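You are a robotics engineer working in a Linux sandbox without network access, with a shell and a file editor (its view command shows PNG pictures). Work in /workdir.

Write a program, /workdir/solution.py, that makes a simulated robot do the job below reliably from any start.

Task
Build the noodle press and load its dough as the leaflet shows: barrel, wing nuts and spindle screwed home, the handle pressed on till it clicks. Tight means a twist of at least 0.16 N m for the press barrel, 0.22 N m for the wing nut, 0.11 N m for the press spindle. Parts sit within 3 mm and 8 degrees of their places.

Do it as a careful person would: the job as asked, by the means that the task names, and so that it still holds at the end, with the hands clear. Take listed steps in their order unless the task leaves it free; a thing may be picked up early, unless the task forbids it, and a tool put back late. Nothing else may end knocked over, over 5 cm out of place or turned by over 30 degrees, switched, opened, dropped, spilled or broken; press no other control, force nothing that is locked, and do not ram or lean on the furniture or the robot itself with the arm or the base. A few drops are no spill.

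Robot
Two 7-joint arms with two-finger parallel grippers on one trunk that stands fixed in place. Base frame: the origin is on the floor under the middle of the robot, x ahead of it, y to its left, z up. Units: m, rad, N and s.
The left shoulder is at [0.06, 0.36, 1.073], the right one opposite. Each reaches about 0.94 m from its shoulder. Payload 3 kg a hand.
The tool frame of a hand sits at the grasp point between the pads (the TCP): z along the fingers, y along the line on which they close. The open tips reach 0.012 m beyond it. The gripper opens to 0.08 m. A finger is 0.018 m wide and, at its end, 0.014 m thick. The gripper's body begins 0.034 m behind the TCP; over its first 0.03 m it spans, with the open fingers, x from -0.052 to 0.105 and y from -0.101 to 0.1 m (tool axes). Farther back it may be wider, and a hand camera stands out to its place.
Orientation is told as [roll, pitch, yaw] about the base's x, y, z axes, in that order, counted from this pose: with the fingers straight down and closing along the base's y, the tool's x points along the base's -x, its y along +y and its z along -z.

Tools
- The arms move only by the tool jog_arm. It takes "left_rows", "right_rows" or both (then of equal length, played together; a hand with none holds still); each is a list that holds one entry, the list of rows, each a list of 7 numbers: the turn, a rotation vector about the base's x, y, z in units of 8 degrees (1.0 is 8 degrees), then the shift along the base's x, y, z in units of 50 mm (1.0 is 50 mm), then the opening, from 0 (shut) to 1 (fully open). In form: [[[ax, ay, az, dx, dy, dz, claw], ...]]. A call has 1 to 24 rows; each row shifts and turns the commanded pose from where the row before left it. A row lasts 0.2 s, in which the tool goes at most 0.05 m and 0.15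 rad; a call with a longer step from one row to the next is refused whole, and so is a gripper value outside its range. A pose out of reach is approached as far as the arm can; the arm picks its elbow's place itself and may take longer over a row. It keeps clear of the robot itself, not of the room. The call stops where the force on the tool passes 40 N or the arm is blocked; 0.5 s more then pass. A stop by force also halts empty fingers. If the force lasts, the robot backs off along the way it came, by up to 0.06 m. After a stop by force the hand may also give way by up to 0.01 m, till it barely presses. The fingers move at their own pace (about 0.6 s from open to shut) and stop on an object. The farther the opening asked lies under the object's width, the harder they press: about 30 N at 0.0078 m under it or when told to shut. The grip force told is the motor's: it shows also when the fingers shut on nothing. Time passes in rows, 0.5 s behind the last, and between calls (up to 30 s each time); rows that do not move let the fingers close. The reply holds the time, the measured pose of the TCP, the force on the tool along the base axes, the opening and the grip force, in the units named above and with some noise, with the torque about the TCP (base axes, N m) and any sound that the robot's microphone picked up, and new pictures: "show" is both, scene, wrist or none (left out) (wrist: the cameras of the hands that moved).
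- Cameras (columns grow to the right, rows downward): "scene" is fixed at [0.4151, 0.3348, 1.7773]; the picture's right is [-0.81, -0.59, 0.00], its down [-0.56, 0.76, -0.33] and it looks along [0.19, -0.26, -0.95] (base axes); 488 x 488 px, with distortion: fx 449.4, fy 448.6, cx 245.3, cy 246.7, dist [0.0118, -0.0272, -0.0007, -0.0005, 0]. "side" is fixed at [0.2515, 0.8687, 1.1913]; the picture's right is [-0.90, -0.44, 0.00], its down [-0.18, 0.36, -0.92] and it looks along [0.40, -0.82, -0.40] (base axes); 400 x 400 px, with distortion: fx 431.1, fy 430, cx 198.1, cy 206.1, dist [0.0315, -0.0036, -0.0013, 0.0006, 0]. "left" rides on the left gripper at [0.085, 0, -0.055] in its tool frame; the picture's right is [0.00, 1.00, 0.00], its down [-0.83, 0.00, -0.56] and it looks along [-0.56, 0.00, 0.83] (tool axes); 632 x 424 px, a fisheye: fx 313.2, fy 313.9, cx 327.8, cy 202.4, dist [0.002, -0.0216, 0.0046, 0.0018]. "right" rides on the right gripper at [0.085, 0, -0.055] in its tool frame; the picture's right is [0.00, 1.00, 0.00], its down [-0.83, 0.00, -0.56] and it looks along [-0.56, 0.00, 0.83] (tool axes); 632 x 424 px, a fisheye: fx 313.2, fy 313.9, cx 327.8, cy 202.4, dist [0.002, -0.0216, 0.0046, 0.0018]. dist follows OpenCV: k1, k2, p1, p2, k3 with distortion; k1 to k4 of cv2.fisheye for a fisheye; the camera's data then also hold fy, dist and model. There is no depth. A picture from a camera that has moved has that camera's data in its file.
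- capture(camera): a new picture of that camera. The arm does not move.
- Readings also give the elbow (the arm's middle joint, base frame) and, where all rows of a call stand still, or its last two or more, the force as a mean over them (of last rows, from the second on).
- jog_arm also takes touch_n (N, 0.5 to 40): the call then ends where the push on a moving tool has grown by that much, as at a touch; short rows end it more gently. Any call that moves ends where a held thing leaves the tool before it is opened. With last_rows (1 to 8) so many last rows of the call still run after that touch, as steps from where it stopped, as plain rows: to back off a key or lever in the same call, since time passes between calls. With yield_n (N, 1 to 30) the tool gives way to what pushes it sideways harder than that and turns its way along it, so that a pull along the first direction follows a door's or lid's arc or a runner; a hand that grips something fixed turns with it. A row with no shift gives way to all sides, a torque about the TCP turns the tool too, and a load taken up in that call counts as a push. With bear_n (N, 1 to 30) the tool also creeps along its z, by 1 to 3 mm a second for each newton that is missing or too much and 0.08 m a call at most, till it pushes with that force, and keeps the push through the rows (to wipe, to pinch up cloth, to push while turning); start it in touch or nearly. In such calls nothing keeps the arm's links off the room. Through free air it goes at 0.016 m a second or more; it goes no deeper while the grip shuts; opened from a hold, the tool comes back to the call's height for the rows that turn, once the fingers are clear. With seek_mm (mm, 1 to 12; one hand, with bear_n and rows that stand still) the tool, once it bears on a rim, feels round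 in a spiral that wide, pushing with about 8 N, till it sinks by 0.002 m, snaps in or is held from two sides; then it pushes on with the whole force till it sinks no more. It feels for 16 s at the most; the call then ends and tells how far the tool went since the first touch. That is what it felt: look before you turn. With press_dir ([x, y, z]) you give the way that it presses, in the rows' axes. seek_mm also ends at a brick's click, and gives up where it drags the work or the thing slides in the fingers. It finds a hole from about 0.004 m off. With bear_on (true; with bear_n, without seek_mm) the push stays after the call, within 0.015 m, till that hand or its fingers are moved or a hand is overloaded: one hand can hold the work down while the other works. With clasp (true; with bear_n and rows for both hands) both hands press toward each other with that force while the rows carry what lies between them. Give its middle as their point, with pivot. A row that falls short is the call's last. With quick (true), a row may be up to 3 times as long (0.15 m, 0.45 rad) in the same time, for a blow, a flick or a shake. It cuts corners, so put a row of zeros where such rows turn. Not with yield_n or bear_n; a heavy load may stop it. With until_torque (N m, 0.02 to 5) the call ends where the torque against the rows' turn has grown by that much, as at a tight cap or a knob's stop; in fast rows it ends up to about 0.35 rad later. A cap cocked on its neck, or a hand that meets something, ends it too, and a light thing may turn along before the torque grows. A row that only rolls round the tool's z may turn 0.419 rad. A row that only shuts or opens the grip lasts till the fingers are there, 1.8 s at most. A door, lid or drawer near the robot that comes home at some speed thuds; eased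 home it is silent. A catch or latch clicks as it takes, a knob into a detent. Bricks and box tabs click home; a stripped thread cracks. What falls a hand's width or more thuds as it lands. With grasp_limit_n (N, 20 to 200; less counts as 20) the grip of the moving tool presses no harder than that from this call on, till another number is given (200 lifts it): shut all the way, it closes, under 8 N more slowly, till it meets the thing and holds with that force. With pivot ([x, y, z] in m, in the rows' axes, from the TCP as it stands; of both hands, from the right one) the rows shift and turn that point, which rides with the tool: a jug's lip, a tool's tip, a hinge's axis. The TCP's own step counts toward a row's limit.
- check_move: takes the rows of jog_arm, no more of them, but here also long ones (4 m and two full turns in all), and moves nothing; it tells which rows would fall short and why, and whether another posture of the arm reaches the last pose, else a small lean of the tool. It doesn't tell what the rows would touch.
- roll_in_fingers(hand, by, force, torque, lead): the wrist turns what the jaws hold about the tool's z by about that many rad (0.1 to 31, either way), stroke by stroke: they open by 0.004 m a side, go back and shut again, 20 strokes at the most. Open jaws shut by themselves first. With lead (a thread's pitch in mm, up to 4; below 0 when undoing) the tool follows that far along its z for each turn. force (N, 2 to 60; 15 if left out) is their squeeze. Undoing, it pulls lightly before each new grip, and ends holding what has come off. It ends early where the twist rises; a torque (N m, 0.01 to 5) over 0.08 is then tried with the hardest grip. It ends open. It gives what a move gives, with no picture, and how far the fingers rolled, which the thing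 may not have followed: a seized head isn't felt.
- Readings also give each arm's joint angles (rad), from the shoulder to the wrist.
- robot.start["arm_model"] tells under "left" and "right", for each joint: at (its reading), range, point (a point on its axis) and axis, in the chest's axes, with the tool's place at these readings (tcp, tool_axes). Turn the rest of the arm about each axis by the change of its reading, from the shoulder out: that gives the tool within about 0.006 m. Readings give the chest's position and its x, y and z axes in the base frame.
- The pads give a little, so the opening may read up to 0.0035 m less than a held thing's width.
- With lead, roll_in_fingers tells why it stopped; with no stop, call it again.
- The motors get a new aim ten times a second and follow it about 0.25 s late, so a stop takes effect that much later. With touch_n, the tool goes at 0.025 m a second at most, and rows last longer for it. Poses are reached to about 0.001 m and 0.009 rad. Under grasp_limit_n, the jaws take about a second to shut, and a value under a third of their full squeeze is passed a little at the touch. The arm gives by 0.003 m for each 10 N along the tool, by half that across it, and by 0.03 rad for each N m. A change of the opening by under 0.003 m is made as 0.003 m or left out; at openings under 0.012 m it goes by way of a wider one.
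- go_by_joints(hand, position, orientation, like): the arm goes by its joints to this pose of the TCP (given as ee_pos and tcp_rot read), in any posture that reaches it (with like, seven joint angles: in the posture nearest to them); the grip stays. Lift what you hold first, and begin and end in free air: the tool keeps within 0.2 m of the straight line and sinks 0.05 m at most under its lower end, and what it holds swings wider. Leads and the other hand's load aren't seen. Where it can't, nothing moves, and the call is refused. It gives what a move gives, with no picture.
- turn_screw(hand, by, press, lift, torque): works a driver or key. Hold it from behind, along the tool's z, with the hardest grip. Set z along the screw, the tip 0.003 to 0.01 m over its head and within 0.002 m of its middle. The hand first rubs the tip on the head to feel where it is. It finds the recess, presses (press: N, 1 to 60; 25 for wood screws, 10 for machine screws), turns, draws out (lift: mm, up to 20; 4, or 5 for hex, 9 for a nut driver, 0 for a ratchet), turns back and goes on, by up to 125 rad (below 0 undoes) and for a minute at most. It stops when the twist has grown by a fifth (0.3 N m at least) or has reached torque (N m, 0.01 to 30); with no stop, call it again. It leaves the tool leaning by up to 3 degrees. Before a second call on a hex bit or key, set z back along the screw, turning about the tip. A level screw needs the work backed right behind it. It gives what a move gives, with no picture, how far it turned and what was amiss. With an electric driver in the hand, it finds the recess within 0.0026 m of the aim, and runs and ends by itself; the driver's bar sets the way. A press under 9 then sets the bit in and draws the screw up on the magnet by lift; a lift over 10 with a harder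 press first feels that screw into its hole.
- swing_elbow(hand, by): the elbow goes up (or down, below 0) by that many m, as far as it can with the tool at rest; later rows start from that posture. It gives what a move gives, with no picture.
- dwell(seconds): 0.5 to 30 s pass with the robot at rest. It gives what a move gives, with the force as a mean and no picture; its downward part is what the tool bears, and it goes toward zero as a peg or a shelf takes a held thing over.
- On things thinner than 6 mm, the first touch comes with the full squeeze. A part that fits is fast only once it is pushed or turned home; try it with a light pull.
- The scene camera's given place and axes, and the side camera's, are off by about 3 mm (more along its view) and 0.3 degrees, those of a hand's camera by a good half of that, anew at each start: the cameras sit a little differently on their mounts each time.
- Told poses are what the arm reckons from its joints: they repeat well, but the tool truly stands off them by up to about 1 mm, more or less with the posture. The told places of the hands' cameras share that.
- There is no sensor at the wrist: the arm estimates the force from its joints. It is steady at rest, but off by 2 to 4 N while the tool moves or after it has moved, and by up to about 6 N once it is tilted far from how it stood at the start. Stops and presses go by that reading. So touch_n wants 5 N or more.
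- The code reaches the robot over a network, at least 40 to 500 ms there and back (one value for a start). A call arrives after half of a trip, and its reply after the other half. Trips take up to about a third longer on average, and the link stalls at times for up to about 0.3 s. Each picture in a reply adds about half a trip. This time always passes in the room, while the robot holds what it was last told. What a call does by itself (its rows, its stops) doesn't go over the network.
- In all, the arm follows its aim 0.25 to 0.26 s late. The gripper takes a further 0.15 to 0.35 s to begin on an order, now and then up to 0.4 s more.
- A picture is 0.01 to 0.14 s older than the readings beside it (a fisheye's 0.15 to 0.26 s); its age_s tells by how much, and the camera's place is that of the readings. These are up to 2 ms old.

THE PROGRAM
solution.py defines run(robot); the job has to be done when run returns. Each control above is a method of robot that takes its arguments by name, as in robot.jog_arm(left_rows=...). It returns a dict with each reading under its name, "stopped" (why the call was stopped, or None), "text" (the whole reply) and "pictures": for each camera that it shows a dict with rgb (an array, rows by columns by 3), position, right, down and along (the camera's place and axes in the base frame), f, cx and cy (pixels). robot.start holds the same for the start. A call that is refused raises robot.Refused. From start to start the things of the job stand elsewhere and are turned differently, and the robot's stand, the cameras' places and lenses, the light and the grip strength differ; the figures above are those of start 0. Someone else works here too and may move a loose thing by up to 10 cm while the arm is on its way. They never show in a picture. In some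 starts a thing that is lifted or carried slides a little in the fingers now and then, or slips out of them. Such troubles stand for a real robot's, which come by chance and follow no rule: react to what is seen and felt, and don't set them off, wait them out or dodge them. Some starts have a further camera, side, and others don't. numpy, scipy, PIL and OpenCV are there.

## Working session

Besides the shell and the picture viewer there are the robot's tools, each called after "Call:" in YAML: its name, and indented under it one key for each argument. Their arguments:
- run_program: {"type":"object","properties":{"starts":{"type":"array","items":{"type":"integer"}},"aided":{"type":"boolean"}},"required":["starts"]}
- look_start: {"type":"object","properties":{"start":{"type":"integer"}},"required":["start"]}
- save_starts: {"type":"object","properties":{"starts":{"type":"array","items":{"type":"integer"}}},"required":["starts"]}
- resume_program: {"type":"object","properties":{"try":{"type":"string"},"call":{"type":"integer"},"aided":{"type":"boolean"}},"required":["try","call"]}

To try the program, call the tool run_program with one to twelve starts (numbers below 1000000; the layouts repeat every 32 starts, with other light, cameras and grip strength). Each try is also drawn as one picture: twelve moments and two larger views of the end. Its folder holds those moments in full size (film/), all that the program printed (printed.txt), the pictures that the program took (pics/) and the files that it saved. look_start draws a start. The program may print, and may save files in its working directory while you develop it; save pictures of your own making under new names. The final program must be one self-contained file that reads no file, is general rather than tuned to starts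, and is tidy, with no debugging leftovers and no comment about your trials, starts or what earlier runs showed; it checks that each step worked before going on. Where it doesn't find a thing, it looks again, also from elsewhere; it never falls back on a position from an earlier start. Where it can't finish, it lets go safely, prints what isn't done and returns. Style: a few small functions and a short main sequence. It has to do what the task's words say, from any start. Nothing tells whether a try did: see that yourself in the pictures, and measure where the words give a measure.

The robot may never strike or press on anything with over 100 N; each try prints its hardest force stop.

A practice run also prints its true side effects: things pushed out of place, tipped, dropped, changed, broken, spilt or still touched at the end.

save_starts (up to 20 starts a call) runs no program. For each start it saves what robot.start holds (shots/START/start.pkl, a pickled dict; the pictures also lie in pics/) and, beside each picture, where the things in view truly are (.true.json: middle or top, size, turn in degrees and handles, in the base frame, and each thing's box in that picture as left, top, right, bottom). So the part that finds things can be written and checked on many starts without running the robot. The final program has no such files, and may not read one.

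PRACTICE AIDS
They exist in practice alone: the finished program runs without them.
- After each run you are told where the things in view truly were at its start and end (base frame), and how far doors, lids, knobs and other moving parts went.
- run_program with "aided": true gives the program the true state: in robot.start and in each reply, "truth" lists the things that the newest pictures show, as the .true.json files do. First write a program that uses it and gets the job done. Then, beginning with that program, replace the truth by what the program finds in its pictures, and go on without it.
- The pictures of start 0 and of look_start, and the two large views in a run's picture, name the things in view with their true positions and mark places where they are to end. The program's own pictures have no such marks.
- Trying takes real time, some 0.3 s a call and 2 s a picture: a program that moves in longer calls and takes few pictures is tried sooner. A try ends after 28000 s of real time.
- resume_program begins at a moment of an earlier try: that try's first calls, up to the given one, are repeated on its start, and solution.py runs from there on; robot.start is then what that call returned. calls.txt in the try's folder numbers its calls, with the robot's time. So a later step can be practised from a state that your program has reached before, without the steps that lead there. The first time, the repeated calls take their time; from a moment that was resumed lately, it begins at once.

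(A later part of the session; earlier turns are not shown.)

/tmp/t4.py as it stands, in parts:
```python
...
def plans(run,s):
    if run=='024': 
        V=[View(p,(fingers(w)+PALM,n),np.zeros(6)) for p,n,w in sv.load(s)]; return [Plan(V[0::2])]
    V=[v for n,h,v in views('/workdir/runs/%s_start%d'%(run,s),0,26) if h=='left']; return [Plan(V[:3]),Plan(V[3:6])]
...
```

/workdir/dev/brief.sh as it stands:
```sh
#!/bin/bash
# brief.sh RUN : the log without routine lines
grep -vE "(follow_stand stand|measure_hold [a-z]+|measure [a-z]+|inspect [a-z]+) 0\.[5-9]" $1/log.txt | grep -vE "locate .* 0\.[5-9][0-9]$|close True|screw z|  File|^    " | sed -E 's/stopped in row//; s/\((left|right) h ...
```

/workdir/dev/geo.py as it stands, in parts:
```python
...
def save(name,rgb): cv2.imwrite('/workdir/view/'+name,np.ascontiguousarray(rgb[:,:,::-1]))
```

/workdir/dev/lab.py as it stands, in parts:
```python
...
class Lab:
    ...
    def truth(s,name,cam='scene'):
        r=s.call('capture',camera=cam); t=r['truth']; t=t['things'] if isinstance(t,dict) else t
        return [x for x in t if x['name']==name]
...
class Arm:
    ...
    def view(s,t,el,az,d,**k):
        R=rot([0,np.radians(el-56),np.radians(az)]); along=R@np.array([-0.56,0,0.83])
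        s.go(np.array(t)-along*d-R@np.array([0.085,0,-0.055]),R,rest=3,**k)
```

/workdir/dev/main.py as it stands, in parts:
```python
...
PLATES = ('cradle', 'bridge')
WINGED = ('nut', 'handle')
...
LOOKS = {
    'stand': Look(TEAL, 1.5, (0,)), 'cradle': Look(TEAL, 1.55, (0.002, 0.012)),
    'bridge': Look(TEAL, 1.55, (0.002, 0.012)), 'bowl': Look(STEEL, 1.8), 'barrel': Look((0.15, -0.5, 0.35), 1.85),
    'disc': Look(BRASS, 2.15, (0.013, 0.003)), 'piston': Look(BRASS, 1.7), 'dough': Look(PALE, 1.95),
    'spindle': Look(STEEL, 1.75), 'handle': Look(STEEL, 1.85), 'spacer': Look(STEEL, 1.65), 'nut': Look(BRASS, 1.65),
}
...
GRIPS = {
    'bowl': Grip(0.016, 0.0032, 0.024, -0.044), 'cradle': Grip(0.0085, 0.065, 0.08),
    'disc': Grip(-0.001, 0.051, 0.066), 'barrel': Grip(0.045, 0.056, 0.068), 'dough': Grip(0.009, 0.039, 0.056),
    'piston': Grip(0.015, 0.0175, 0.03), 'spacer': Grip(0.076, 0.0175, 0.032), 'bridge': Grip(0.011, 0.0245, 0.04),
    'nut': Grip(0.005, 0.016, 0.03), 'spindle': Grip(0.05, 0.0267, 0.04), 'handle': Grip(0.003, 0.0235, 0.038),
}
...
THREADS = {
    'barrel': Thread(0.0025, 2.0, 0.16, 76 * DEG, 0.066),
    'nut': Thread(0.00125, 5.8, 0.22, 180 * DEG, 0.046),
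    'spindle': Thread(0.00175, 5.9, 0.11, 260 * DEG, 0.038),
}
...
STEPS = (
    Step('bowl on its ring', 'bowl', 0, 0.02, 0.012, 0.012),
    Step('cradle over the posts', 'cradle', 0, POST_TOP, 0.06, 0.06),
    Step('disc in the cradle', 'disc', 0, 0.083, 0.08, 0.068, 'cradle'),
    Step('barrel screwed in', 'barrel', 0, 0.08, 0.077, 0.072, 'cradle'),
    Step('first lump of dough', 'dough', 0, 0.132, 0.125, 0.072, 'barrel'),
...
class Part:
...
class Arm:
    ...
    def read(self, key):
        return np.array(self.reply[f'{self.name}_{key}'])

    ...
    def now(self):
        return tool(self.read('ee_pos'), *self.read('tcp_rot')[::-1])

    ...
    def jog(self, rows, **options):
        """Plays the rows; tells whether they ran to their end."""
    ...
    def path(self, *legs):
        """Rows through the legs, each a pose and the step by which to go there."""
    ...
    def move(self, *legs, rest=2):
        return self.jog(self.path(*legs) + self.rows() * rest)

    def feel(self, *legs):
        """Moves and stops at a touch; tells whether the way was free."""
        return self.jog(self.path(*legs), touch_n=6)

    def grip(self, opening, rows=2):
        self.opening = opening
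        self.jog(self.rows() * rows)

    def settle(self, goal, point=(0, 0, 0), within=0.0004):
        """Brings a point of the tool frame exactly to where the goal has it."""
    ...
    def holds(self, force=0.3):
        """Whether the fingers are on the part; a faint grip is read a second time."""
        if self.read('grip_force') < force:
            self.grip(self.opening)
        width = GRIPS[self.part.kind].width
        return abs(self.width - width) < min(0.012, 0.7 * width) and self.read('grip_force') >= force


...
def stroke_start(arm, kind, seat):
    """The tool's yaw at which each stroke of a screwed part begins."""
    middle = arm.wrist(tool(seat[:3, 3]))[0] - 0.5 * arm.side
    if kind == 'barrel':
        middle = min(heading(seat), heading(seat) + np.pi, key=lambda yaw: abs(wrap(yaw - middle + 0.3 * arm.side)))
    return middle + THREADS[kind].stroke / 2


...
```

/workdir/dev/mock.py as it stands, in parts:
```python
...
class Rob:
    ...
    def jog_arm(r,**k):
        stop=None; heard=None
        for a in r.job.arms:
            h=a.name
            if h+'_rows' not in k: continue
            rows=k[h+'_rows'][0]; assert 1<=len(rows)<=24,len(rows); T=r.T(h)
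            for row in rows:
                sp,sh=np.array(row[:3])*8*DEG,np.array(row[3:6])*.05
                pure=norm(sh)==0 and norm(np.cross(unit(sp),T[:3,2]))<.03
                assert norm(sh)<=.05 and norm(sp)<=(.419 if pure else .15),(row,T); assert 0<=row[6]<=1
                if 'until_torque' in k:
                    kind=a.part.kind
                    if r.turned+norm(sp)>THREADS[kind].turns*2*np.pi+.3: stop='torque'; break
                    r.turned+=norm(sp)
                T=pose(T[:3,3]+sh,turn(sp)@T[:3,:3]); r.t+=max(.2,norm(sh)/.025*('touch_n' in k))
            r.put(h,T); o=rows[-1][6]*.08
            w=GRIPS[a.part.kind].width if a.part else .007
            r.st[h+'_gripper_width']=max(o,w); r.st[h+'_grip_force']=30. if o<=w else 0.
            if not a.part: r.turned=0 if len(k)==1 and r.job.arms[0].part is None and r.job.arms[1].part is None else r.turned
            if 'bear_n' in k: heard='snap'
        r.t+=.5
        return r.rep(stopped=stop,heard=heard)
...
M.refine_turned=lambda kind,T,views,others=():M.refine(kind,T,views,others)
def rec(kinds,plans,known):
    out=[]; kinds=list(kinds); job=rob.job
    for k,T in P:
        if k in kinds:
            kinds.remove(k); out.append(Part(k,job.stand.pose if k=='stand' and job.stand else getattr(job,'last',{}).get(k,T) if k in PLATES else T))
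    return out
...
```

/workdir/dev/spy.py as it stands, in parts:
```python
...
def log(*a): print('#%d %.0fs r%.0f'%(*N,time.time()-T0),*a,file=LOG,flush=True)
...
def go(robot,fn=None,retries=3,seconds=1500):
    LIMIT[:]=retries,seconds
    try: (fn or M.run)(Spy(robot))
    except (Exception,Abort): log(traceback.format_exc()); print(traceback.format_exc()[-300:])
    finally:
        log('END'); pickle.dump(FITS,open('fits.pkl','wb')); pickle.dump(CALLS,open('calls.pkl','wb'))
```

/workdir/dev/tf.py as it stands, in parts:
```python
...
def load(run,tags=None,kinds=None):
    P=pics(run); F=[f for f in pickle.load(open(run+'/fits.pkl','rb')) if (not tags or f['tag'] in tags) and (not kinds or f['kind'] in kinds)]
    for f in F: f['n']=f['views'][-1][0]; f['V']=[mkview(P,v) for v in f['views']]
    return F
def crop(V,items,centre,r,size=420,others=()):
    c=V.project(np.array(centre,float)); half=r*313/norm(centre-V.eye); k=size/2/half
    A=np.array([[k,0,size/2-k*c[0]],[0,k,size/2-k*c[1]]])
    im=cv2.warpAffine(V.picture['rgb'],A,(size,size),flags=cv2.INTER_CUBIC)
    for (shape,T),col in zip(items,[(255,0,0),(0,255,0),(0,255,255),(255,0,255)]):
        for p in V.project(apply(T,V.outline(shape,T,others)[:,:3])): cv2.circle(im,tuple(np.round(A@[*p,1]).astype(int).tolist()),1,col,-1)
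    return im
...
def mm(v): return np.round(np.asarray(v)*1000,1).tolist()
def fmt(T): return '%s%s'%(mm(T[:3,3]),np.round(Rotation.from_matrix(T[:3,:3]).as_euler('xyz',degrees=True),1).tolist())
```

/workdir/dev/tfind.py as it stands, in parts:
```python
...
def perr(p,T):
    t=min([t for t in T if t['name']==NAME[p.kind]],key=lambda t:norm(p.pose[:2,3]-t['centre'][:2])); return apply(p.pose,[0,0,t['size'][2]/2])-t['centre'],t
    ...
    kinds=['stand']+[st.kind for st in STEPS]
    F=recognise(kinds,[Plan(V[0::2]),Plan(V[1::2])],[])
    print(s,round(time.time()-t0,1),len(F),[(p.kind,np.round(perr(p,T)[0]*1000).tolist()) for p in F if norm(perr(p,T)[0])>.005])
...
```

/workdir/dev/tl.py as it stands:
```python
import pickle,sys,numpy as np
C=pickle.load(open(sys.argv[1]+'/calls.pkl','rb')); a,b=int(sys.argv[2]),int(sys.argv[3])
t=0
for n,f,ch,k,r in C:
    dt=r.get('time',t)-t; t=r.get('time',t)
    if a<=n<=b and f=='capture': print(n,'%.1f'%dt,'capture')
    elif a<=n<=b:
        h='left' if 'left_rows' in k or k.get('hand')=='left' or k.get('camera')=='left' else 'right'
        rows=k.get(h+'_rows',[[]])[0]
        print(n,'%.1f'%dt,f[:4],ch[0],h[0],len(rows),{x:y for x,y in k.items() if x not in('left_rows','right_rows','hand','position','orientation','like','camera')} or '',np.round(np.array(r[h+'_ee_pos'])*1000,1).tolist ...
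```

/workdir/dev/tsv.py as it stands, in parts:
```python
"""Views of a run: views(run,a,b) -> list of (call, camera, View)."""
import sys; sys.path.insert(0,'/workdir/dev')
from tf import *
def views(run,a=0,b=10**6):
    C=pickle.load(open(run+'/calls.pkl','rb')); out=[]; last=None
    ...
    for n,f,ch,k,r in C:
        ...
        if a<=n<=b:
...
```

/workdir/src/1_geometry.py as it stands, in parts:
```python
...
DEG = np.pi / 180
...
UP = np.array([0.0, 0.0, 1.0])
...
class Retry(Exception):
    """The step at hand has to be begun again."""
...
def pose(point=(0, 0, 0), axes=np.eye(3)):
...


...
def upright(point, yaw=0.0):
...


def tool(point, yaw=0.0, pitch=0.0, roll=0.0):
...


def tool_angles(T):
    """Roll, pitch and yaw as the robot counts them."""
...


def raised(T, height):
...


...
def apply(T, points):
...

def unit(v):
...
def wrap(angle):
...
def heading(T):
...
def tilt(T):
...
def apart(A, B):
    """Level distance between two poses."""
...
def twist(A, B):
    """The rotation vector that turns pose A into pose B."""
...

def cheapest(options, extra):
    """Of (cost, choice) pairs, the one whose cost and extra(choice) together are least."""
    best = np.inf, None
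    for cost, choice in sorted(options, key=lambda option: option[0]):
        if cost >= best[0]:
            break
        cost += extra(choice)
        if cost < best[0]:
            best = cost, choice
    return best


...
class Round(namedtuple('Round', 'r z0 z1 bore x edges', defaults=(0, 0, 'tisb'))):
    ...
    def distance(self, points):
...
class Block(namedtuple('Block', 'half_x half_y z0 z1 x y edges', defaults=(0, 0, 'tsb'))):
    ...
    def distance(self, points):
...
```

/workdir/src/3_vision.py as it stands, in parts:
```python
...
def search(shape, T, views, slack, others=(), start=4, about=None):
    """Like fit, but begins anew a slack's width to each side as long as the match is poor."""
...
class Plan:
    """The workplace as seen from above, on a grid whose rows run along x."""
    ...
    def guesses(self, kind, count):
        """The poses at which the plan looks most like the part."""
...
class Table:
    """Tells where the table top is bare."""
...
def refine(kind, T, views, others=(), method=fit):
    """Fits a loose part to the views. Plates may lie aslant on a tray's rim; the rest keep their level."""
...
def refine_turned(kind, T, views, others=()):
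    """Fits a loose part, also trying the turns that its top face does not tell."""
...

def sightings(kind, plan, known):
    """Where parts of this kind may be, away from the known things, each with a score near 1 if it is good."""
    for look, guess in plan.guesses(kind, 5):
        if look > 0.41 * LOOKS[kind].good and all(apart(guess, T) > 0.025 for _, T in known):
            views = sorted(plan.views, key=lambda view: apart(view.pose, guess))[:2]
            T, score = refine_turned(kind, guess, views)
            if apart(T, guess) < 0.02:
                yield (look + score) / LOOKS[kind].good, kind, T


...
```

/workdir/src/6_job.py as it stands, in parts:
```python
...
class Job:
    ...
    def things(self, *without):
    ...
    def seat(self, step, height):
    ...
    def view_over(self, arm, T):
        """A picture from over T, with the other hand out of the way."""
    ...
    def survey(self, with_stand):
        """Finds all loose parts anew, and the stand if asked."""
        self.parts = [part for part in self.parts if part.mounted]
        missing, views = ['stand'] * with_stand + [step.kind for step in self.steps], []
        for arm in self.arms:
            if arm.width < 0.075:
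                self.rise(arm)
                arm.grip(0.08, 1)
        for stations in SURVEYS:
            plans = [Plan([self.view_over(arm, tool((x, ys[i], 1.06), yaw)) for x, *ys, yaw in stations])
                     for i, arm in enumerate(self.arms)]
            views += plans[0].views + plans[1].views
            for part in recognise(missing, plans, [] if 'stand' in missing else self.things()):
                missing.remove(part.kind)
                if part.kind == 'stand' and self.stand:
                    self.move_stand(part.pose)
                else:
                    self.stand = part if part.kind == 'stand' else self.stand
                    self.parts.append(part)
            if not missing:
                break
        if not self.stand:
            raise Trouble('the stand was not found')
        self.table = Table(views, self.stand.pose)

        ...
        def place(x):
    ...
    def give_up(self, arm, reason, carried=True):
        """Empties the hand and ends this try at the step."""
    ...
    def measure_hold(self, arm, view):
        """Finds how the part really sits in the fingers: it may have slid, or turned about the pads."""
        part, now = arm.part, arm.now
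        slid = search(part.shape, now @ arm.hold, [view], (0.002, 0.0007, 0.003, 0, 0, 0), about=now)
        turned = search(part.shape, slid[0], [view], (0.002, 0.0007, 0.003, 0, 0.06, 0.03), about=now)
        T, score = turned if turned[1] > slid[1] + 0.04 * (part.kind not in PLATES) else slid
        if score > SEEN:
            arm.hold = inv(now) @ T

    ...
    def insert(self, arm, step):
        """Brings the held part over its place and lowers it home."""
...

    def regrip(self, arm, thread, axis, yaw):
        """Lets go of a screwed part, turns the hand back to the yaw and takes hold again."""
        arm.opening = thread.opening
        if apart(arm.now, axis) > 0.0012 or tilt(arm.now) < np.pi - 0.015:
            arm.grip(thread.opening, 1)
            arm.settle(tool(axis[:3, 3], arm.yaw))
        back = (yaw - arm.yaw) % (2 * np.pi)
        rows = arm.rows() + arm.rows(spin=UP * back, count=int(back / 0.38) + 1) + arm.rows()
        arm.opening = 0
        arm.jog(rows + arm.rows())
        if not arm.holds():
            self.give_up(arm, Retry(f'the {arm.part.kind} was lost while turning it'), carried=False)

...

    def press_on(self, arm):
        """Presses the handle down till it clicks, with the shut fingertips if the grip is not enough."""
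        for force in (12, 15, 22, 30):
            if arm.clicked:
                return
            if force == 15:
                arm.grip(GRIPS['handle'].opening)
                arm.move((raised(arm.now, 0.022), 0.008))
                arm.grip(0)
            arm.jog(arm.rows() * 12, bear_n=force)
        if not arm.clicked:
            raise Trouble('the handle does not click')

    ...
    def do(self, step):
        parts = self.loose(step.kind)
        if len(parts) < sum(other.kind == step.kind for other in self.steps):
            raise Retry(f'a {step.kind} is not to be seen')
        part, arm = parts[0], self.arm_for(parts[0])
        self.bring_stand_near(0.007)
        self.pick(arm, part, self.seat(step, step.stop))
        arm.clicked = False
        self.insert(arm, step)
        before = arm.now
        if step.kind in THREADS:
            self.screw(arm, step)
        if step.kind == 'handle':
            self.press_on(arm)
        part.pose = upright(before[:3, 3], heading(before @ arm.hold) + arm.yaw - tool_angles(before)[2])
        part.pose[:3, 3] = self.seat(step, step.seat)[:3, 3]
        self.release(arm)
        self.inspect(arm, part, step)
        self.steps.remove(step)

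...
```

```bash
cd /workdir; python3 - <<'EOF'
p='src/6_job.py'; s=open(p).read()
def rep(a,b):
    global s
    assert s.count(a)==1,a
    s=s.replace(a,b)
a=s.index("    def regrip("); b=s.index("    def press_on(")
s=s[:a]+'''    def regrip(self, arm, thread, yaw, shift=(0, 0, 0)):
        """Lets go of a screwed part, turns the hand back to the yaw and takes hold again."""
        arm.opening, back = thread.opening, wrap(yaw - arm.yaw - 2.5) + 2.5
        rows = arm.rows(shift) + arm.rows(spin=UP * back, count=int(abs(back) / 0.38) + 1) + arm.rows()
        arm.opening = 0
        arm.jog(rows + arm.rows())
        if not arm.holds():
            self.give_up(arm, Retry(f'the {arm.part.kind} was lost while turning it'), carried=False)

    def square_up(self, arm, thread, yaw):
        """Sees to it that the hand stands upright and centred on a part that rests on its thread."""
        goal = tool(apply(arm.now @ arm.hold, UP * (GRIPS[arm.part.kind].tip + 0.012)), yaw)
        if norm((goal - arm.now)[:3, 3] * [1, 1, 0.6]) > 0.002 or norm(twist(arm.now, goal)) > 0.03:
            arm.grip(thread.opening)
            arm.move((goal, 0.004))
            arm.settle(goal)
            self.regrip(arm, thread, yaw)

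    def screw(self, arm, step):
        """Turns the part in strokes till its twist stops the hand twice in a row. If the pads only
        slide on it, a light pull tells whether it is fast."""
        thread, home = THREADS[step.kind], self.seat(step, step.seat + GRIPS[step.kind].tip + 0.012)
        start, nearly = stroke_start(arm, step.kind, home), 2 * np.pi * thread.turns - 1.2
        self.square_up(arm, thread, start)
        turned, left, stopped, began, aimed = 0, thread.stroke, False, arm.now, arm.now[:3, 3]
        while turned < nearly + 4 * np.pi:
            if left < 0.1:
                shift = 0.7 * (pivot(began, arm.now) - aimed) * [1, 1, 0]
                self.regrip(arm, thread, start, shift)
                left, began, aimed = thread.stroke, arm.now, aimed + shift
            gentle = stopped or turned > nearly - 0.1
            angle, before = left if gentle else min(left, nearly - turned), arm.yaw
            feed = np.clip(arm.now[2, 3] - home[2, 3], 0, thread.pitch * angle / (2 * np.pi))
            rows = arm.rows(-UP * feed) + arm.rows(spin=-UP * angle, count=int(angle / (0.07 if gentle else 0.28)) + 1)
            ran = arm.jog(rows, until_torque=thread.twist + 0.16 if gentle else 0.55)
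            angle = wrap(before - arm.yaw - 2.5) + 2.5
            if stopped and not ran and angle < 0.2:
                return
            turned, left, stopped = turned + angle, left - angle, not ran
        if arm.feel((raised(arm.now, 0.008), 0.002)):
            self.give_up(arm, Retry(f'the {step.kind} does not take its thread'))

'''+s[b:]
rep('''        for force in (12, 15, 22, 30):
            if arm.clicked:
                return
            if force == 15:
''','''        for force in (16, 24, 20, 30):
            if arm.clicked:
                return
            if force == 20:
''')
rep('''        part, now = arm.part, arm.now
        slid = search(part.shape, now @ arm.hold, [view], (0.002, 0.0007, 0.003, 0, 0, 0), about=now)
        turned = search(part.shape, slid[0], [view], (0.002, 0.0007, 0.003, 0, 0.06, 0.03), about=now)
        T, score = turned if turned[1] > slid[1] + 0.04 * (part.kind not in PLATES) else slid
''','''        part, now, yaw = arm.part, arm.now, 0.03 * (arm.part.kind in PLATES + WINGED)
        slid = search(part.shape, now @ arm.hold, [view], (0.002, 0.0007, 0.003, 0, 0, yaw), about=now)
        turned = search(part.shape, slid[0], [view], (0.002, 0.0007, 0.003, 0, 0.06, yaw), about=now)
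        plainly = turned[1] > slid[1] + 0.04 and norm(twist(slid[0], turned[0])) > 0.04
        T, score = turned if plainly or part.kind in PLATES else slid
''')
rep('''        part.pose = upright(before[:3, 3], heading(before @ arm.hold) + arm.yaw - tool_angles(before)[2])
        part.pose[:3, 3] = self.seat(step, step.seat)[:3, 3]
''','''        part.pose = self.seat(step, step.seat)
        if step.kind in WINGED:
            part.pose = upright(part.pose[:3, 3], heading(before @ arm.hold) + arm.yaw - tool_angles(before)[2])
''')
rep('''        missing, views = ['stand'] * with_stand + [step.kind for step in self.steps], []
''','''        missing, plans = ['stand'] * with_stand + [step.kind for step in self.steps], []
''')
rep('''            plans = [Plan([self.view_over(arm, tool((x, ys[i], 1.06), yaw)) for x, *ys, yaw in stations])
                     for i, arm in enumerate(self.arms)]
            views += plans[0].views + plans[1].views
            for part in recognise(missing, plans, [] if 'stand' in missing else self.things()):
''','''            plans += [Plan([self.view_over(arm, tool((x, ys[i], 1.06), yaw)) for x, *ys, yaw in stations])
                      for i, arm in enumerate(self.arms)]
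            for part in recognise(missing, plans, [] if 'stand' in missing else self.things(), keen=len(plans) > 2):
''')
rep("Table(views, self.stand.pose)","Table([view for plan in plans for view in plan.views], self.stand.pose)")
open(p,'w').write(s)
p='src/3_vision.py'; s=open(p).read()
a=s.index("def sightings(")
s=s[:a]+'''def sightings(kind, plan, known, keen):
    """Where parts of this kind may be, away from the known things, each with a score near 1 if it is good."""
    for look, guess in plan.guesses(kind, 8 if keen else 5):
        if look > (0.3 if keen else 0.41) * LOOKS[kind].good and all(apart(guess, T) > 0.025 for _, T in known):
            views = sorted(plan.views, key=lambda view: apart(view.pose, guess))[:2]
            T, score = refine_turned(kind, guess, views)
            if keen and score > 0.4:
                T, score = refine(kind, T, views, (), search)
            if apart(T, guess) < 0.02:
                yield (look + score) / LOOKS[kind].good, kind, T


def recognise(kinds, plans, known, keen):
    """Finds parts of these kinds, the best matches first, no two in one place. A keen search takes fainter ones."""
    missing, found = list(kinds), []
    seen = [each for kind in sorted(set(kinds)) for plan in plans for each in sightings(kind, plan, known, keen)]
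    for score, kind, T in sorted(seen, key=lambda each: -each[0]):
        taken = known + [(part.shape, part.pose) for part in found]
        centre = apply(T, [[0, 0, 0.005]])
        if score > (0.69 if keen else 0.75) and kind in missing and all(
                apart(T, at) > 0.025 and distance(shape, at, centre)[0] > 0.005 for shape, at in taken):
            missing.remove(kind)
            found.append(Part(kind, T))
    return found


'''
open(p,'w').write(s)
p='src/1_geometry.py'; s=open(p).read()
rep('''def cheapest(''','''def pivot(A, B):
    """A point on the upright axis about which pose A turns into pose B."""
    way = (B - A)[:3, 3] * [1, 1, 0]
    return A[:3, 3] + way / 2 + np.cross(UP, way) / (2 * np.tan(twist(A, B)[2] / 2))


def cheapest(''')
open(p,'w').write(s)
p='dev/mock.py'; s=open(p).read()
rep("def rec(kinds,plans,known):","def rec(kinds,plans,known,keen):"); rep("norm(np.cross(unit(sp),T[:3,2]))<.03","norm(np.cross(unit(sp),T[:3,2]))<.08")
open(p,'w').write(s)
p='dev/tfind.py'; s=open(p).read(); rep("Plan(V[1::2])],[])","Plan(V[1::2])],[],False)"); open(p,'w').write(s)
EOF
python3 dev/build.py; python3 dev/mock.py 0; cat > /tmp/t8.py <<'EOF'
import sys,time; sys.path.insert(0,'/workdir/dev')
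from tsv import *
from tfind import perr,truth
c=np.array([1,2,0.]); A=tool((1.001,2,1),.3); print(pivot(A,pose(c)@upright((0,0,0),-4.5)@pose(-c)@A),pivot(A,pose(c)@upright((0,0,0),-1.3)@pose(-c)@A))
jobs=[('026',2)]+[('027',s) for s in (19,21,26,29,20,27,24,18)]
for run,s in jobs[int(sys.argv[1])::2]:
    V=[v for n,h,v in views('/workdir/runs/%s_start%d'%(run,s),0,26)]; P=[Plan(V[i:i+3]) for i in (0,3,6,9)]; T=truth(s); t=time.time()
    kinds=['stand']+[st.kind for st in STEPS]; F=recognise(kinds,P[:2],[],False); t1=time.time()
    for p in F: kinds.remove(p.kind)
    G=recognise(kinds,P,[(p.shape,p.pose) for p in F],True) if kinds else []
    print(s,'%.0f %.0f'%(t1-t,time.time()-t1),len(F),kinds,len(G),[(p.kind,mm(perr(p,T)[0])) for p in F+G if norm(perr(p,T)[0])>.005],[(p.kind,round(tilt(p.pose)/DEG),perr(p,T)[1]['tilt']) for p in F+G if p.kind in PLATES],flush=True)
EOF
python3 /tmp/t8.py 0 > /tmp/o0 & python3 /tmp/t8.py 1 > /tmp/o1; wait; cat /tmp/o0 /tmp/o1 | sed 's/, /,/g'
```

```text
The press is built and loaded.
0 358 calls 805 s [-0.07 -0.03]
[1. 2. 1.] [1. 2. 1.]
2 18 15 14 ['bridge'] 1 [] [('cradle',0,0),('bridge',30,30)]
21 16 0 15 [] 0 [('disc',[3.6,0.4,-10.0])] [('cradle',0,0),('bridge',30,31)]
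29 16 0 15 [] 0 [] [('cradle',3,0),('bridge',25,25)]
27 16 0 15 [] 0 [('bridge',[0.3,-0.7,-6.4]),('disc',[1.1,-1.8,-10.0]),('cradle',[0.4,-0.2,-8.3]),('dough',[1.3,6.4,0.0])] [('bridge',1,0),('cradle',14,14)]
18 16 0 15 [] 0 [('stand',[6.0,-1.5,0.0])] [('cradle',1,0),('bridge',5,9)]
[1. 2. 1.] [1. 2. 1.]
19 17 0 15 [] 0 [('disc',[0.9,-1.6,-10.0])] [('cradle',1,0),('bridge',19,20)]
26 16 14 14 ['bridge'] 1 [('cradle',[4.8,-1.0,-1.4]),('disc',[6.2,-2.1,-10.0]),('dough',[5.5,1.6,0.0])] [('cradle',1,0),('bridge',30,29)]
20 17 14 14 ['bridge'] 1 [] [('cradle',1,0),('bridge',14,15)]
24 16 0 15 [] 0 [] [('cradle',2,0),('bridge',9,9)]
```

```bash
cd /workdir; cat > solution.py <<'EOF'
import sys; sys.path.insert(0,'/workdir/dev')
import spy
def run(robot): spy.go(robot,retries=3,seconds=1200)
EOF
```

```text
(no output)
```

Call:
run_program:
  starts: [34,53,58,36]

```text
start 34: the program ran to its end; ended at 817 s after 319 calls; force stops 1, the hardest at 40 N; side effects: none; picture: runs/029_start34/film.png
truly, at the start (base frame, m): press stand middle [0.778, -0.028, 0.832], turned -82.0 degrees; noodle bowl middle [0.781, 0.308, 0.762], turned -84.0 degrees; barrel cradle middle [0.645, 0.281, 0.762], turned 146.0 degrees; noodle disc middle [0.695, 0.135, 0.755], turned -84.0 degrees; press piston middle [0.65, -0.385, 0.758], turned -90.0 degrees; press bridge middle [0.925, 0.333, 0.755], turned 101.0 degrees; dough lump middle [0.65, -0.217, 0.756], turned -90.0 degrees; spacer tube middle [0.845, -0.21, 0.789], turned -90.0 degrees; dough lump middle [0.65, -0.292, 0.756], turned -90.0 degrees; spacer tube middle [0.845, -0.265, 0.789], turned -90.0 degrees; press barrel middle [0.788, 0.173, 0.774], turned -84.0 degrees; wing nut middle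 [0.74, -0.215, 0.754], turned -90.0 degrees; wing nut middle [0.74, -0.38, 0.754], turned -90.0 degrees; press spindle middle [0.765, -0.305, 0.782], turned -90.0 degrees; press handle middle [0.845, -0.355, 0.753], turned -90.0 degrees; red tray middle [0.745, -0.3, 0.755], turned -90.0 degrees
truly, at the end (base frame, m): press stand middle [0.729, -0.035, 0.832], turned -82.0 degrees; noodle bowl middle [0.729, -0.034, 0.77], turned -127.0 degrees; barrel cradle middle [0.729, -0.035, 0.809], turned 99.0 degrees; noodle disc middle [0.73, -0.036, 0.81], turned -96.0 degrees; press piston middle [0.728, -0.036, 0.874], turned -47.0 degrees; press bridge middle [0.925, 0.333, 0.755], turned 101.0 degrees; dough lump middle [0.729, -0.036, 0.824], turned -73.0 degrees; spacer tube middle [0.72, 0.024, 0.853], turned -67.0 degrees; dough lump middle [0.727, -0.036, 0.848], turned -62.0 degrees; spacer tube middle [0.738, -0.095, 0.853], turned -78.0 degrees; press barrel middle [0.729, -0.035, 0.842], turned -137.0 degrees; wing nut middle [0.74, -0.215, 0.754], turned -90.0 degrees; wing nut middle [0.74, -0.38, 0.754], turned -90.0 degrees; press spindle middle [0.765, -0.305, 0.782], turned -90.0 degrees; press handle middle [0.845, -0.355, 0.753], turned -90.0 degrees; blue tray middle [0.771, 0.232, 0.746], turned -84.0 degrees
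Looking again: the spacer is not where it was seen.
Looking again: a bridge is not to be seen.
Looking again: the bridge is not where it was seen.
r/dev/main.py", line 1053, in pick
    self.locate(part, views[:1] + views[1:][-1:])
    ~~~~~~~~~~~^^^^^^^^^^^^^^^^^^^^^^^^^^^^^^^^^^
  File "/workdir/dev/spy.py", line 53, in w
    if RETRIES[0]>LIMIT[0]: raise Abort('retries')
                            ^^^^^^^^^^^^^^^^^^^^^^
spy.Abort: retries

start 53: the program ran to its end; ended at 698 s after 334 calls; force stops 0; side effects: none; picture: runs/029_start53/film.png
truly, at the start (base frame, m): press stand middle [0.526, 0.055, 0.832], turned -80.0 degrees; noodle bowl middle [0.544, 0.407, 0.762], turned -102.0 degrees; barrel cradle middle [0.412, 0.389, 0.762], turned -124.0 degrees; noodle disc middle [0.41, 0.268, 0.755], turned -102.0 degrees; press piston middle [0.4, -0.285, 0.758], turned -90.0 degrees; press bridge middle [0.459, 0.196, 0.755], turned -12.0 degrees; dough lump middle [0.4, -0.117, 0.756], turned -90.0 degrees; spacer tube middle [0.595, -0.11, 0.789], turned -90.0 degrees; dough lump middle [0.4, -0.192, 0.756], turned -90.0 degrees; spacer tube middle [0.595, -0.165, 0.789], turned -90.0 degrees; press barrel middle [0.511, 0.276, 0.774], turned -102.0 degrees; wing nut middle [0.49, -0.115, 0.754], turned -90.0 degrees; wing nut middle [0.49, -0.28, 0.754], turned -90.0 degrees; press spindle middle [0.515, -0.205, 0.782], turned -90.0 degrees; press handle middle [0.595, -0.255, 0.753], turned -90.0 degrees; blue tray middle [0.511, 0.337, 0.746], turned -102.0 degrees
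truly, at the end (base frame, m): press stand middle [0.526, 0.055, 0.832], turned -80.0 degrees; noodle bowl middle [0.525, 0.055, 0.77], turned 167.0 degrees; barrel cradle middle [0.526, 0.055, 0.809], turned -79.0 degrees; noodle disc middle [0.525, 0.055, 0.81], turned 164.0 degrees; press piston middle [0.526, 0.054, 0.874], turned -60.0 degrees; press bridge middle [0.459, 0.196, 0.755], turned -12.0 degrees; dough lump middle [0.525, 0.053, 0.848], turned -80.0 degrees; spacer tube middle [0.537, -0.005, 0.853], turned -73.0 degrees; dough lump middle [0.525, 0.054, 0.824], turned -75.0 degrees; spacer tube middle [0.515, 0.114, 0.853], turned -53.0 degrees; press barrel middle [0.526, 0.055, 0.842], turned -159.0 degrees; wing nut middle [0.49, -0.115, 0.754], turned -90.0 degrees; wing nut middle [0.49, -0.28, 0.754], turned -90.0 degrees; press spindle middle [0.515, -0.205, 0.782], turned -90.0 degrees; press handle middle [0.595, -0.255, 0.753], turned -90.0 degrees; blue tray middle [0.511, 0.337, 0.746], turned -102.0 degrees
Looking again: the dough slipped.
Looking again: the bridge was missed.
Looking again: the bridge was missed.
persist(job.do, step)
    ~~~~~~~~~~~^^^^^^^^^^^^^^
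  File "/workdir/dev/main.py", line 1273, in persist
    return action(*arguments)
  File "/workdir/dev/spy.py", line 53, in w
    if RETRIES[0]>LIMIT[0]: raise Abort('retries')
                            ^^^^^^^^^^^^^^^^^^^^^^
spy.Abort: retries

start 58: the program ran to its end; ended at 959 s after 408 calls; force stops 0; side effects: none; picture: runs/029_start58/film.png
truly, at the start (base frame, m): press stand middle [0.651, 0.06, 0.832], turned -110.0 degrees; noodle bowl middle [0.638, 0.418, 0.762], turned -92.0 degrees; barrel cradle middle [0.533, 0.387, 0.762], turned -92.0 degrees; noodle disc middle [0.528, 0.259, 0.755], turned -92.0 degrees; press piston middle [0.5, -0.285, 0.758], turned -90.0 degrees; press bridge middle [0.78, 0.424, 0.755], turned -92.0 degrees; dough lump middle [0.5, -0.117, 0.756], turned -90.0 degrees; spacer tube middle [0.695, -0.11, 0.789], turned -90.0 degrees; dough lump middle [0.5, -0.192, 0.756], turned -90.0 degrees; spacer tube middle [0.695, -0.165, 0.789], turned -90.0 degrees; press barrel middle [0.626, 0.283, 0.774], turned -92.0 degrees; wing nut middle [0.59, -0.115, 0.754], turned -90.0 degrees; wing nut middle [0.59, -0.28, 0.754], turned -90.0 degrees; press spindle middle [0.615, -0.205, 0.782], turned -90.0 degrees; press handle middle [0.695, -0.255, 0.753], turned -90.0 degrees; red tray middle [0.595, -0.2, 0.755], turned -90.0 degrees
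truly, at the end (base frame, m): press stand middle [0.64, 0.059, 0.832], turned -109.0 degrees; noodle bowl middle [0.64, 0.059, 0.77], turned -156.0 degrees; barrel cradle middle [0.64, 0.058, 0.809], turned -109.0 degrees; noodle disc middle [0.639, 0.057, 0.81], turned -126.0 degrees; press piston middle [0.64, 0.058, 0.874], turned -64.0 degrees; press bridge middle [0.64, 0.059, 0.907], turned -109.0 degrees; dough lump middle [0.639, 0.057, 0.848], turned -85.0 degrees; spacer tube middle [0.661, 0.116, 0.853], turned -61.0 degrees; dough lump middle [0.64, 0.058, 0.824], turned -74.0 degrees; spacer tube middle [0.621, 0.002, 0.853], turned -65.0 degrees; press barrel middle [0.64, 0.058, 0.842], turned 178.0 degrees; wing nut middle [0.62, 0.003, 0.918], turned -34.0 degrees; wing nut middle [0.66, 0.116, 0.918], turned -41.0 degrees; press spindle middle [0.64, 0.059, 0.928], turned 82.0 degrees; press handle middle [0.64, 0.059, 0.961], turned -110.0 degrees; blue tray middle [0.617, 0.344, 0.746], turned -92.0 degrees
The press is built and loaded.

start 36: the program ran to its end; ended at 1040 s after 424 calls; force stops 0; side effects: none; picture: runs/029_start36/film.png
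truly, at the start (base frame, m): press stand middle [0.798, -0.041, 0.832], turned -88.0 degrees; noodle bowl middle [0.761, 0.326, 0.762], turned -88.0 degrees; barrel cradle middle [0.623, 0.082, 0.759], turned -61.0 degrees; noodle disc middle [0.663, 0.161, 0.755], turned -88.0 degrees; press piston middle [0.65, -0.385, 0.758], turned -90.0 degrees; press bridge middle [0.878, 0.157, 0.762], turned 57.0 degrees; dough lump middle [0.65, -0.217, 0.756], turned -90.0 degrees; spacer tube middle [0.845, -0.21, 0.789], turned -90.0 degrees; dough lump middle [0.65, -0.292, 0.756], turned -90.0 degrees; spacer tube middle [0.845, -0.265, 0.789], turned -90.0 degrees; press barrel middle [0.759, 0.191, 0.774], turned -88.0 degrees; wing nut middle [0.74, -0.215, 0.754], turned -90.0 degrees; wing nut middle [0.74, -0.38, 0.754], turned -90.0 degrees; press spindle middle [0.765, -0.305, 0.782], turned -90.0 degrees; press handle middle [0.845, -0.355, 0.753], turned -90.0 degrees; red tray middle [0.745, -0.3, 0.755], turned -90.0 degrees
truly, at the end (base frame, m): press stand middle [0.731, -0.044, 0.832], turned -90.0 degrees; noodle bowl middle [0.73, -0.044, 0.77], turned -135.0 degrees; barrel cradle middle [0.731, -0.044, 0.809], turned -89.0 degrees; noodle disc middle [0.731, -0.045, 0.81], turned -108.0 degrees; press piston middle [0.73, -0.045, 0.874], turned -55.0 degrees; press bridge middle [0.731, -0.045, 0.907], turned 89.0 degrees; dough lump middle [0.732, -0.045, 0.824], turned -81.0 degrees; spacer tube middle [0.73, 0.016, 0.853], turned -74.0 degrees; dough lump middle [0.733, -0.045, 0.848], turned -7.0 degrees; spacer tube middle [0.731, -0.104, 0.853], turned -82.0 degrees; press barrel middle [0.731, -0.044, 0.842], turned -153.0 degrees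; wing nut middle [0.731, -0.104, 0.918], turned -54.0 degrees; wing nut middle [0.731, 0.016, 0.918], turned -62.0 degrees; press spindle middle [0.731, -0.045, 0.928], turned 81.0 degrees; press handle middle [0.731, -0.045, 0.961], turned -90.0 degrees; red tray middle [0.745, -0.3, 0.755], turned -90.0 degrees
Looking again: the cradle was cleared away.
Looking again: the dough is not where it was seen.
The press is built and loaded.
```

```bash
cd /workdir; dev/brief.sh runs/029_start34 170 | grep -vE "lower True|TOUCH|TQ|^#[0-9]+ [0-9]+s do" | head -70
```

```text
#25 61s survey doug[650,-218,744] doug[650,-292,744] nut[739,-216,744] stan[778,-28,740] disc[694,132,753] spin[765,-305,744] hand[845,-355,744] nut[740,-380,744] pist[65
#25 61s carry_stand [728.2,-38.1,740.0][0.0,0.0,98.5]
#31 92s carry_stand stand 0.43 d [-2.4,0.5,0.0][0.0,0.0,0.1]
#54 146s calibrate right mount [-0.4,0.5,-0.5,0.7,2.2,1.8] stand [729.3,-35.9,740.0][0.0,0.0,98.3]
#63 164s calibrate left mount [0.2,0.4,-0.1,0.7,3.9,1.1] stand [729.0,-37.3,740.0][0.0,0.0,98.2]
#74 189s follow_stand stand 0.48 d [-0.3,-0.4,0.0][0.0,0.0,0.1]
#82 208s locate cradle [645.5,279.5,753.5][-0.2,0.2,145.4] 0.49
#87 228s measure_hold cradle 0.46 d [-0.3,-0.3,-0.2][0.0,0.0,-0.5]
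#87 228s measure_hold cradle 0.48 d [-0.1,-0.0,-0.2][0.0,0.3,-0.1]
#89 232s measure_hold cradle 0.49 d [-0.1,-0.1,0.4][-0.0,0.0,0.1]
#89 232s measure_hold cradle 0.49 d [-0.0,-0.0,-0.0][-0.0,0.1,-0.0]
#92 253s lower left [728.6,-36.0,848.4] F [0.4,-0.9,-0.4] Tz 0.1 w 0.0646 g 33.8 None 
#106 286s measure cradle 0.46 d [0.2,0.1,0.0][0.0,0.0,0.0]
#109 292s rise left [729.7,-37.3,831.3] F [-0.2,0.0,1.2] Tz 0.01 w 0.0663 g 0.1 e tool passed its limit at 40 N (the readings are from after the stop) 
#115 301s locate barrel [789.0,171.0,744.0][0.0,0.0,0.0] 0.47
#120 313s measure_hold barrel 0.46 d [0.0,-0.3,-0.4][-0.0,0.0,-0.0]
#120 313s measure_hold barrel 0.49 d [0.3,0.0,0.0][-0.0,-0.5,-0.0]
#122 317s measure_hold barrel 0.48 d [-0.3,-0.1,0.0][0.0,0.0,0.0]
#122 317s measure cradle 0.46 d [0.5,-0.1,0.0][0.0,0.0,0.0]
#171 447s grip right [650.9,-291.9,764.5] F [0.7,-0.9,0.8] Tz 0.15 w 0.0359 g 22.6  5 : the held thing left the tool 
#217 546s locate spacer [343.5,-106.9,744.0][0.0,0.0,0.0] 0.30
#219 550s !! locate the spacer is not where it was seen
#247 610s survey stan[729,-36,740] nut[740,-215,744] hand[845,-355,744] spin[765,-305,744] nut[740,-380,744] spac[844,-211,744]
#249 634s locate spacer [844.9,-209.9,744.0][0.0,0.0,0.0] 0.40
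#251 638s locate spacer [845.2,-210.0,744.0][0.0,0.0,0.0] 0.44
#263 668s !! do a bridge is not to be seen
#289 721s survey stan[729,-36,740] nut[740,-215,744] spin[765,-305,744] hand[845,-354,744] nut[740,-380,744] brid[919,330,748]
#292 746s !! locate the bridge is not where it was seen
#316 792s survey stan[729,-36,740] nut[740,-215,744] hand[845,-354,744] spin[765,-305,744] nut[740,-380,744] brid[919,330,748]
#319 816s !! locate the bridge is not where it was seen
#319 816s Traceback (most recent call last):
main.Retry: the bridge is not where it was seen

During handling of the above exception,another exception occurred:

Traceback (most recent call last):
spy.Abort: retries

#319 816s END
```

```bash
cd /workdir; grep -E "!!|bridge|stopped|pick" runs/029_start53/log.txt | grep -vE "TOUCH.*lower|lower left|screw|survey" | sed -E 's/stopped in row//; s/\((left|right) hand\)//; s/ r[0-9]+ +/ /; s/, /,/g' | cut -c1-170 | head -40
```

```text
#151 309s grip right [399.9,-116.0,765.3] F [1.6,0.5,1.5] Tz 0.05 w 0.0368 g 3.4  4 : the held thing left the tool 
#155 318s put_down right [400.2,-115.8,774.7] F [1.5,0.4,-0.1] Tz -0.12 w 0.0396 g 0.2  12 : TOUCH 
#156 322s !! do the dough slipped
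#189 390s grip right [400.0,-116.1,765.8] F [0.8,0.8,-0.3] Tz -0.11 w 0.0388 g 1.5  4 : the held thing left the tool 
#228 456s lower right [536.2,-5.2,896.4] F [-0.3,1.7,2.5] Tz -0.16 w 0.0168 g 42.6  13 : TOUCH 
#247 487s do bridge over the posts
#250 493s locate bridge [459.2,201.2,747.5][-29.7,0.2,168.0] 0.73
#253 500s locate bridge [459.2,200.7,747.7][-32.4,0.1,168.1] 0.79
#257 509s locate bridge [459.1,201.2,747.6][-32.1,0.1,168.0] 0.79
#258 514s pick left [456.7,189.5,779.6] F [0.5,1.6,3.0] Tz 0.01 w 0.04 g 0.1  10 : TOUCH 
#259 517s !! do the bridge was missed
#285 557s do bridge over the posts
#288 591s locate bridge [459.4,201.5,747.2][-29.5,-0.3,168.0] 0.71
#291 597s locate bridge [459.3,201.1,747.7][-32.4,0.2,168.2] 0.76
#295 606s locate bridge [459.2,201.3,747.7][-32.2,0.0,168.1] 0.76
#296 611s pick left [456.6,189.5,779.6] F [-0.4,1.3,2.7] Tz 0.56 w 0.04 g 0.1  10 : TOUCH 
#297 614s !! do the bridge was missed
#322 649s do bridge over the posts
#325 677s locate bridge [459.6,201.0,746.7][-28.9,-0.3,168.0] 0.72
#328 683s locate bridge [459.3,201.0,747.7][-32.4,-0.1,168.1] 0.77
#332 691s locate bridge [459.2,201.1,747.3][-32.0,0.1,168.1] 0.76
#333 695s pick left [457.1,188.6,780.7] F [0.1,3.4,2.9] Tz 0.1 w 0.04 g 0.1  10 : TOUCH 
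#334 698s !! do the bridge was missed
    self.pick(arm,part,self.seat(step,step.stop))
  File "/workdir/dev/main.py",line 1062,in pick
main.Retry: the bridge was missed
```

```bash
cd /workdir; python3 dev/tl.py runs/029_start34 106 111 | cut -c1-140; python3 dev/tl.py runs/029_start34 290 292 | cut -c1-140; python3 dev/tl.py runs/029_start53 248 259 | cut -c1-140; python3 dev/tl.py runs/029_start53 150 155 | cut -c1-140; cat > /tmp/t6.py <<'EOF'
import sys; sys.path.insert(0,'/workdir/dev')
from tsv import *
F=load('runs/029_start34',['locate'],['bridge']); f=F[-1]; print([round(g['score'],2) for g in F],fmt(f['T']))
V=f['V'][0]; ims=[cv2.resize(V.picture['rgb'],(630,420))]
a=crop(V,[(f['shape'],F[0]['T0'])],f['T'][:3,3],.1,420,f['others'])[:,105:315]
W=views('runs/029_start34',106,106)[0][2]
F=load('runs/029_start53',['locate'],['bridge']); f=[g for g in F if g['n']==257][-1]; V=f['V'][-1]
top=np.hstack([ims[0],a,crop(V,[(f['shape'],f['T'])],f['T'][:3,3],.07,420,f['others'])])
bot=np.hstack([cv2.resize(W.picture['rgb'],(630,420)),cv2.resize(V.picture['rgb'],(630,420))])
Image.fromarray(np.vstack([top,bot])).save('view/a.png')
EOF
python3 /tmp/t6.py
```

```text
106 0.0 capture
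107 2.4 jog_ settle l 3  [729.6, -37.3, 838.8] [0.1, -0.1, -41.6] w0.0513 g33.9 Fz -1.0 Tz 0.11 
108 2.0 jog_ lower l 5 {'touch_n': 6} [730.0, -37.3, 831.0] [0.1, -0.2, -41.6] w0.0513 g33.4 Fz 4.2 Tz 0.09 
109 1.2 jog_ rise l 10  [729.7, -37.3, 831.3] [0.0, -0.1, -41.6] w0.0663 g0.1 Fz 1.2 Tz 0.01 STOP
110 3.2 jog_ rise l 10  [730.2, -37.5, 999.3] [0.0, -0.1, -41.7] w0.0663 g0.0 Fz -0.5 Tz 0.09 
111 0.0 capture
290 20.8 go_b travel r 0  [419.9, -330.2, 1049.9] [0.3, 0.0, 0.2] w0.0800 g0.0 Fz 0.3 Tz 0.11 
291 3.8 go_b travel l 0  [928.1, 332.7, 998.5] [-4.5, -27.4, 5.7] w0.0795 g0.1 Fz 0.3 Tz 0.24 
292 0.0 capture
248 4.1 go_b travel r 0  [419.7, -329.6, 1050.0] [0.0, -0.3, -0.2] w0.0320 g0.1 Fz 0.7 Tz -0.12 
249 2.0 go_b travel l 0  [456.7, 189.5, 998.6] [10.6, 19.8, -81.1] w0.0800 g0.0 Fz 2.6 Tz 0.19 
250 0.0 capture
251 3.5 go_b travel l 0  [456.3, 189.3, 998.7] [21.1, 10.9, -56.6] w0.0800 g0.1 Fz 1.3 Tz 0.1 
252 2.8 jog_ descend l 11  [456.9, 189.4, 808.8] [21.1, 11.1, -56.9] w0.0400 g0.1 Fz 0.7 Tz 0.11 
253 0.0 capture
254 5.3 jog_ rise l 11  [457.1, 189.2, 999.0] [21.1, 11.1, -56.9] w0.0400 g0.1 Fz 1.7 Tz 0.14 
255 1.4 go_b travel l 0  [456.5, 188.0, 998.1] [11.5, 20.4, -80.9] w0.0400 g0.1 Fz 3.2 Tz 0.33 
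256 2.7 jog_ descend l 11  [456.5, 188.0, 809.0] [11.1, 20.4, -80.9] w0.0400 g0.1 Fz 2.5 Tz 0.02 
257 0.0 capture
258 5.0 jog_ pick l 11 {'touch_n': 6} [456.7, 189.5, 779.6] [11.5, 19.6, -80.5] w0.0400 g0.1 Fz 3.0 Tz 0.01 STOP
259 3.1 jog_ rise l 13  [455.8, 188.5, 998.9] [11.5, 20.1, -80.5] w0.0400 g0.1 Fz 2.1 Tz 0.07 
150 3.2 jog_ pick r 11 {'touch_n': 6} [399.9, -116.0, 765.3] [-0.3, 0.3, 45.0] w0.0564 g0.0 Fz 1.6 Tz 0.05 
151 1.4 jog_ grip r 6  [399.9, -116.0, 765.3] [-0.3, 0.3, 45.0] w0.0368 g3.4 Fz 1.5 Tz 0.05 STOP
152 3.3 jog_ rise r 14  [399.3, -116.2, 999.1] [-0.3, 0.3, 45.0] w0.0396 g0.2 Fz -0.5 Tz -0.06 
153 1.0 jog_ grip r 2  [399.4, -116.1, 998.8] [-0.3, 0.3, 45.0] w0.0396 g0.1 Fz -0.5 Tz -0.05 
154 2.8 jog_ descend r 11  [400.1, -116.2, 809.9] [-0.3, 0.3, 45.0] w0.0396 g0.1 Fz -0.5 Tz -0.16 
155 2.8 jog_ put_down r 18 {'touch_n': 6} [400.2, -115.8, 774.7] [-0.3, 0.3, 45.0] w0.0396 g0.2 Fz -0.1 Tz -0.12 STOP
[0.0, 0.0, 0.0, 0.0, 0.0, 0.0, 0.0, 0.0, 0.0, 0.0] [918.9, 329.9, 748.2][32.5, -1.0, 102.0]
```

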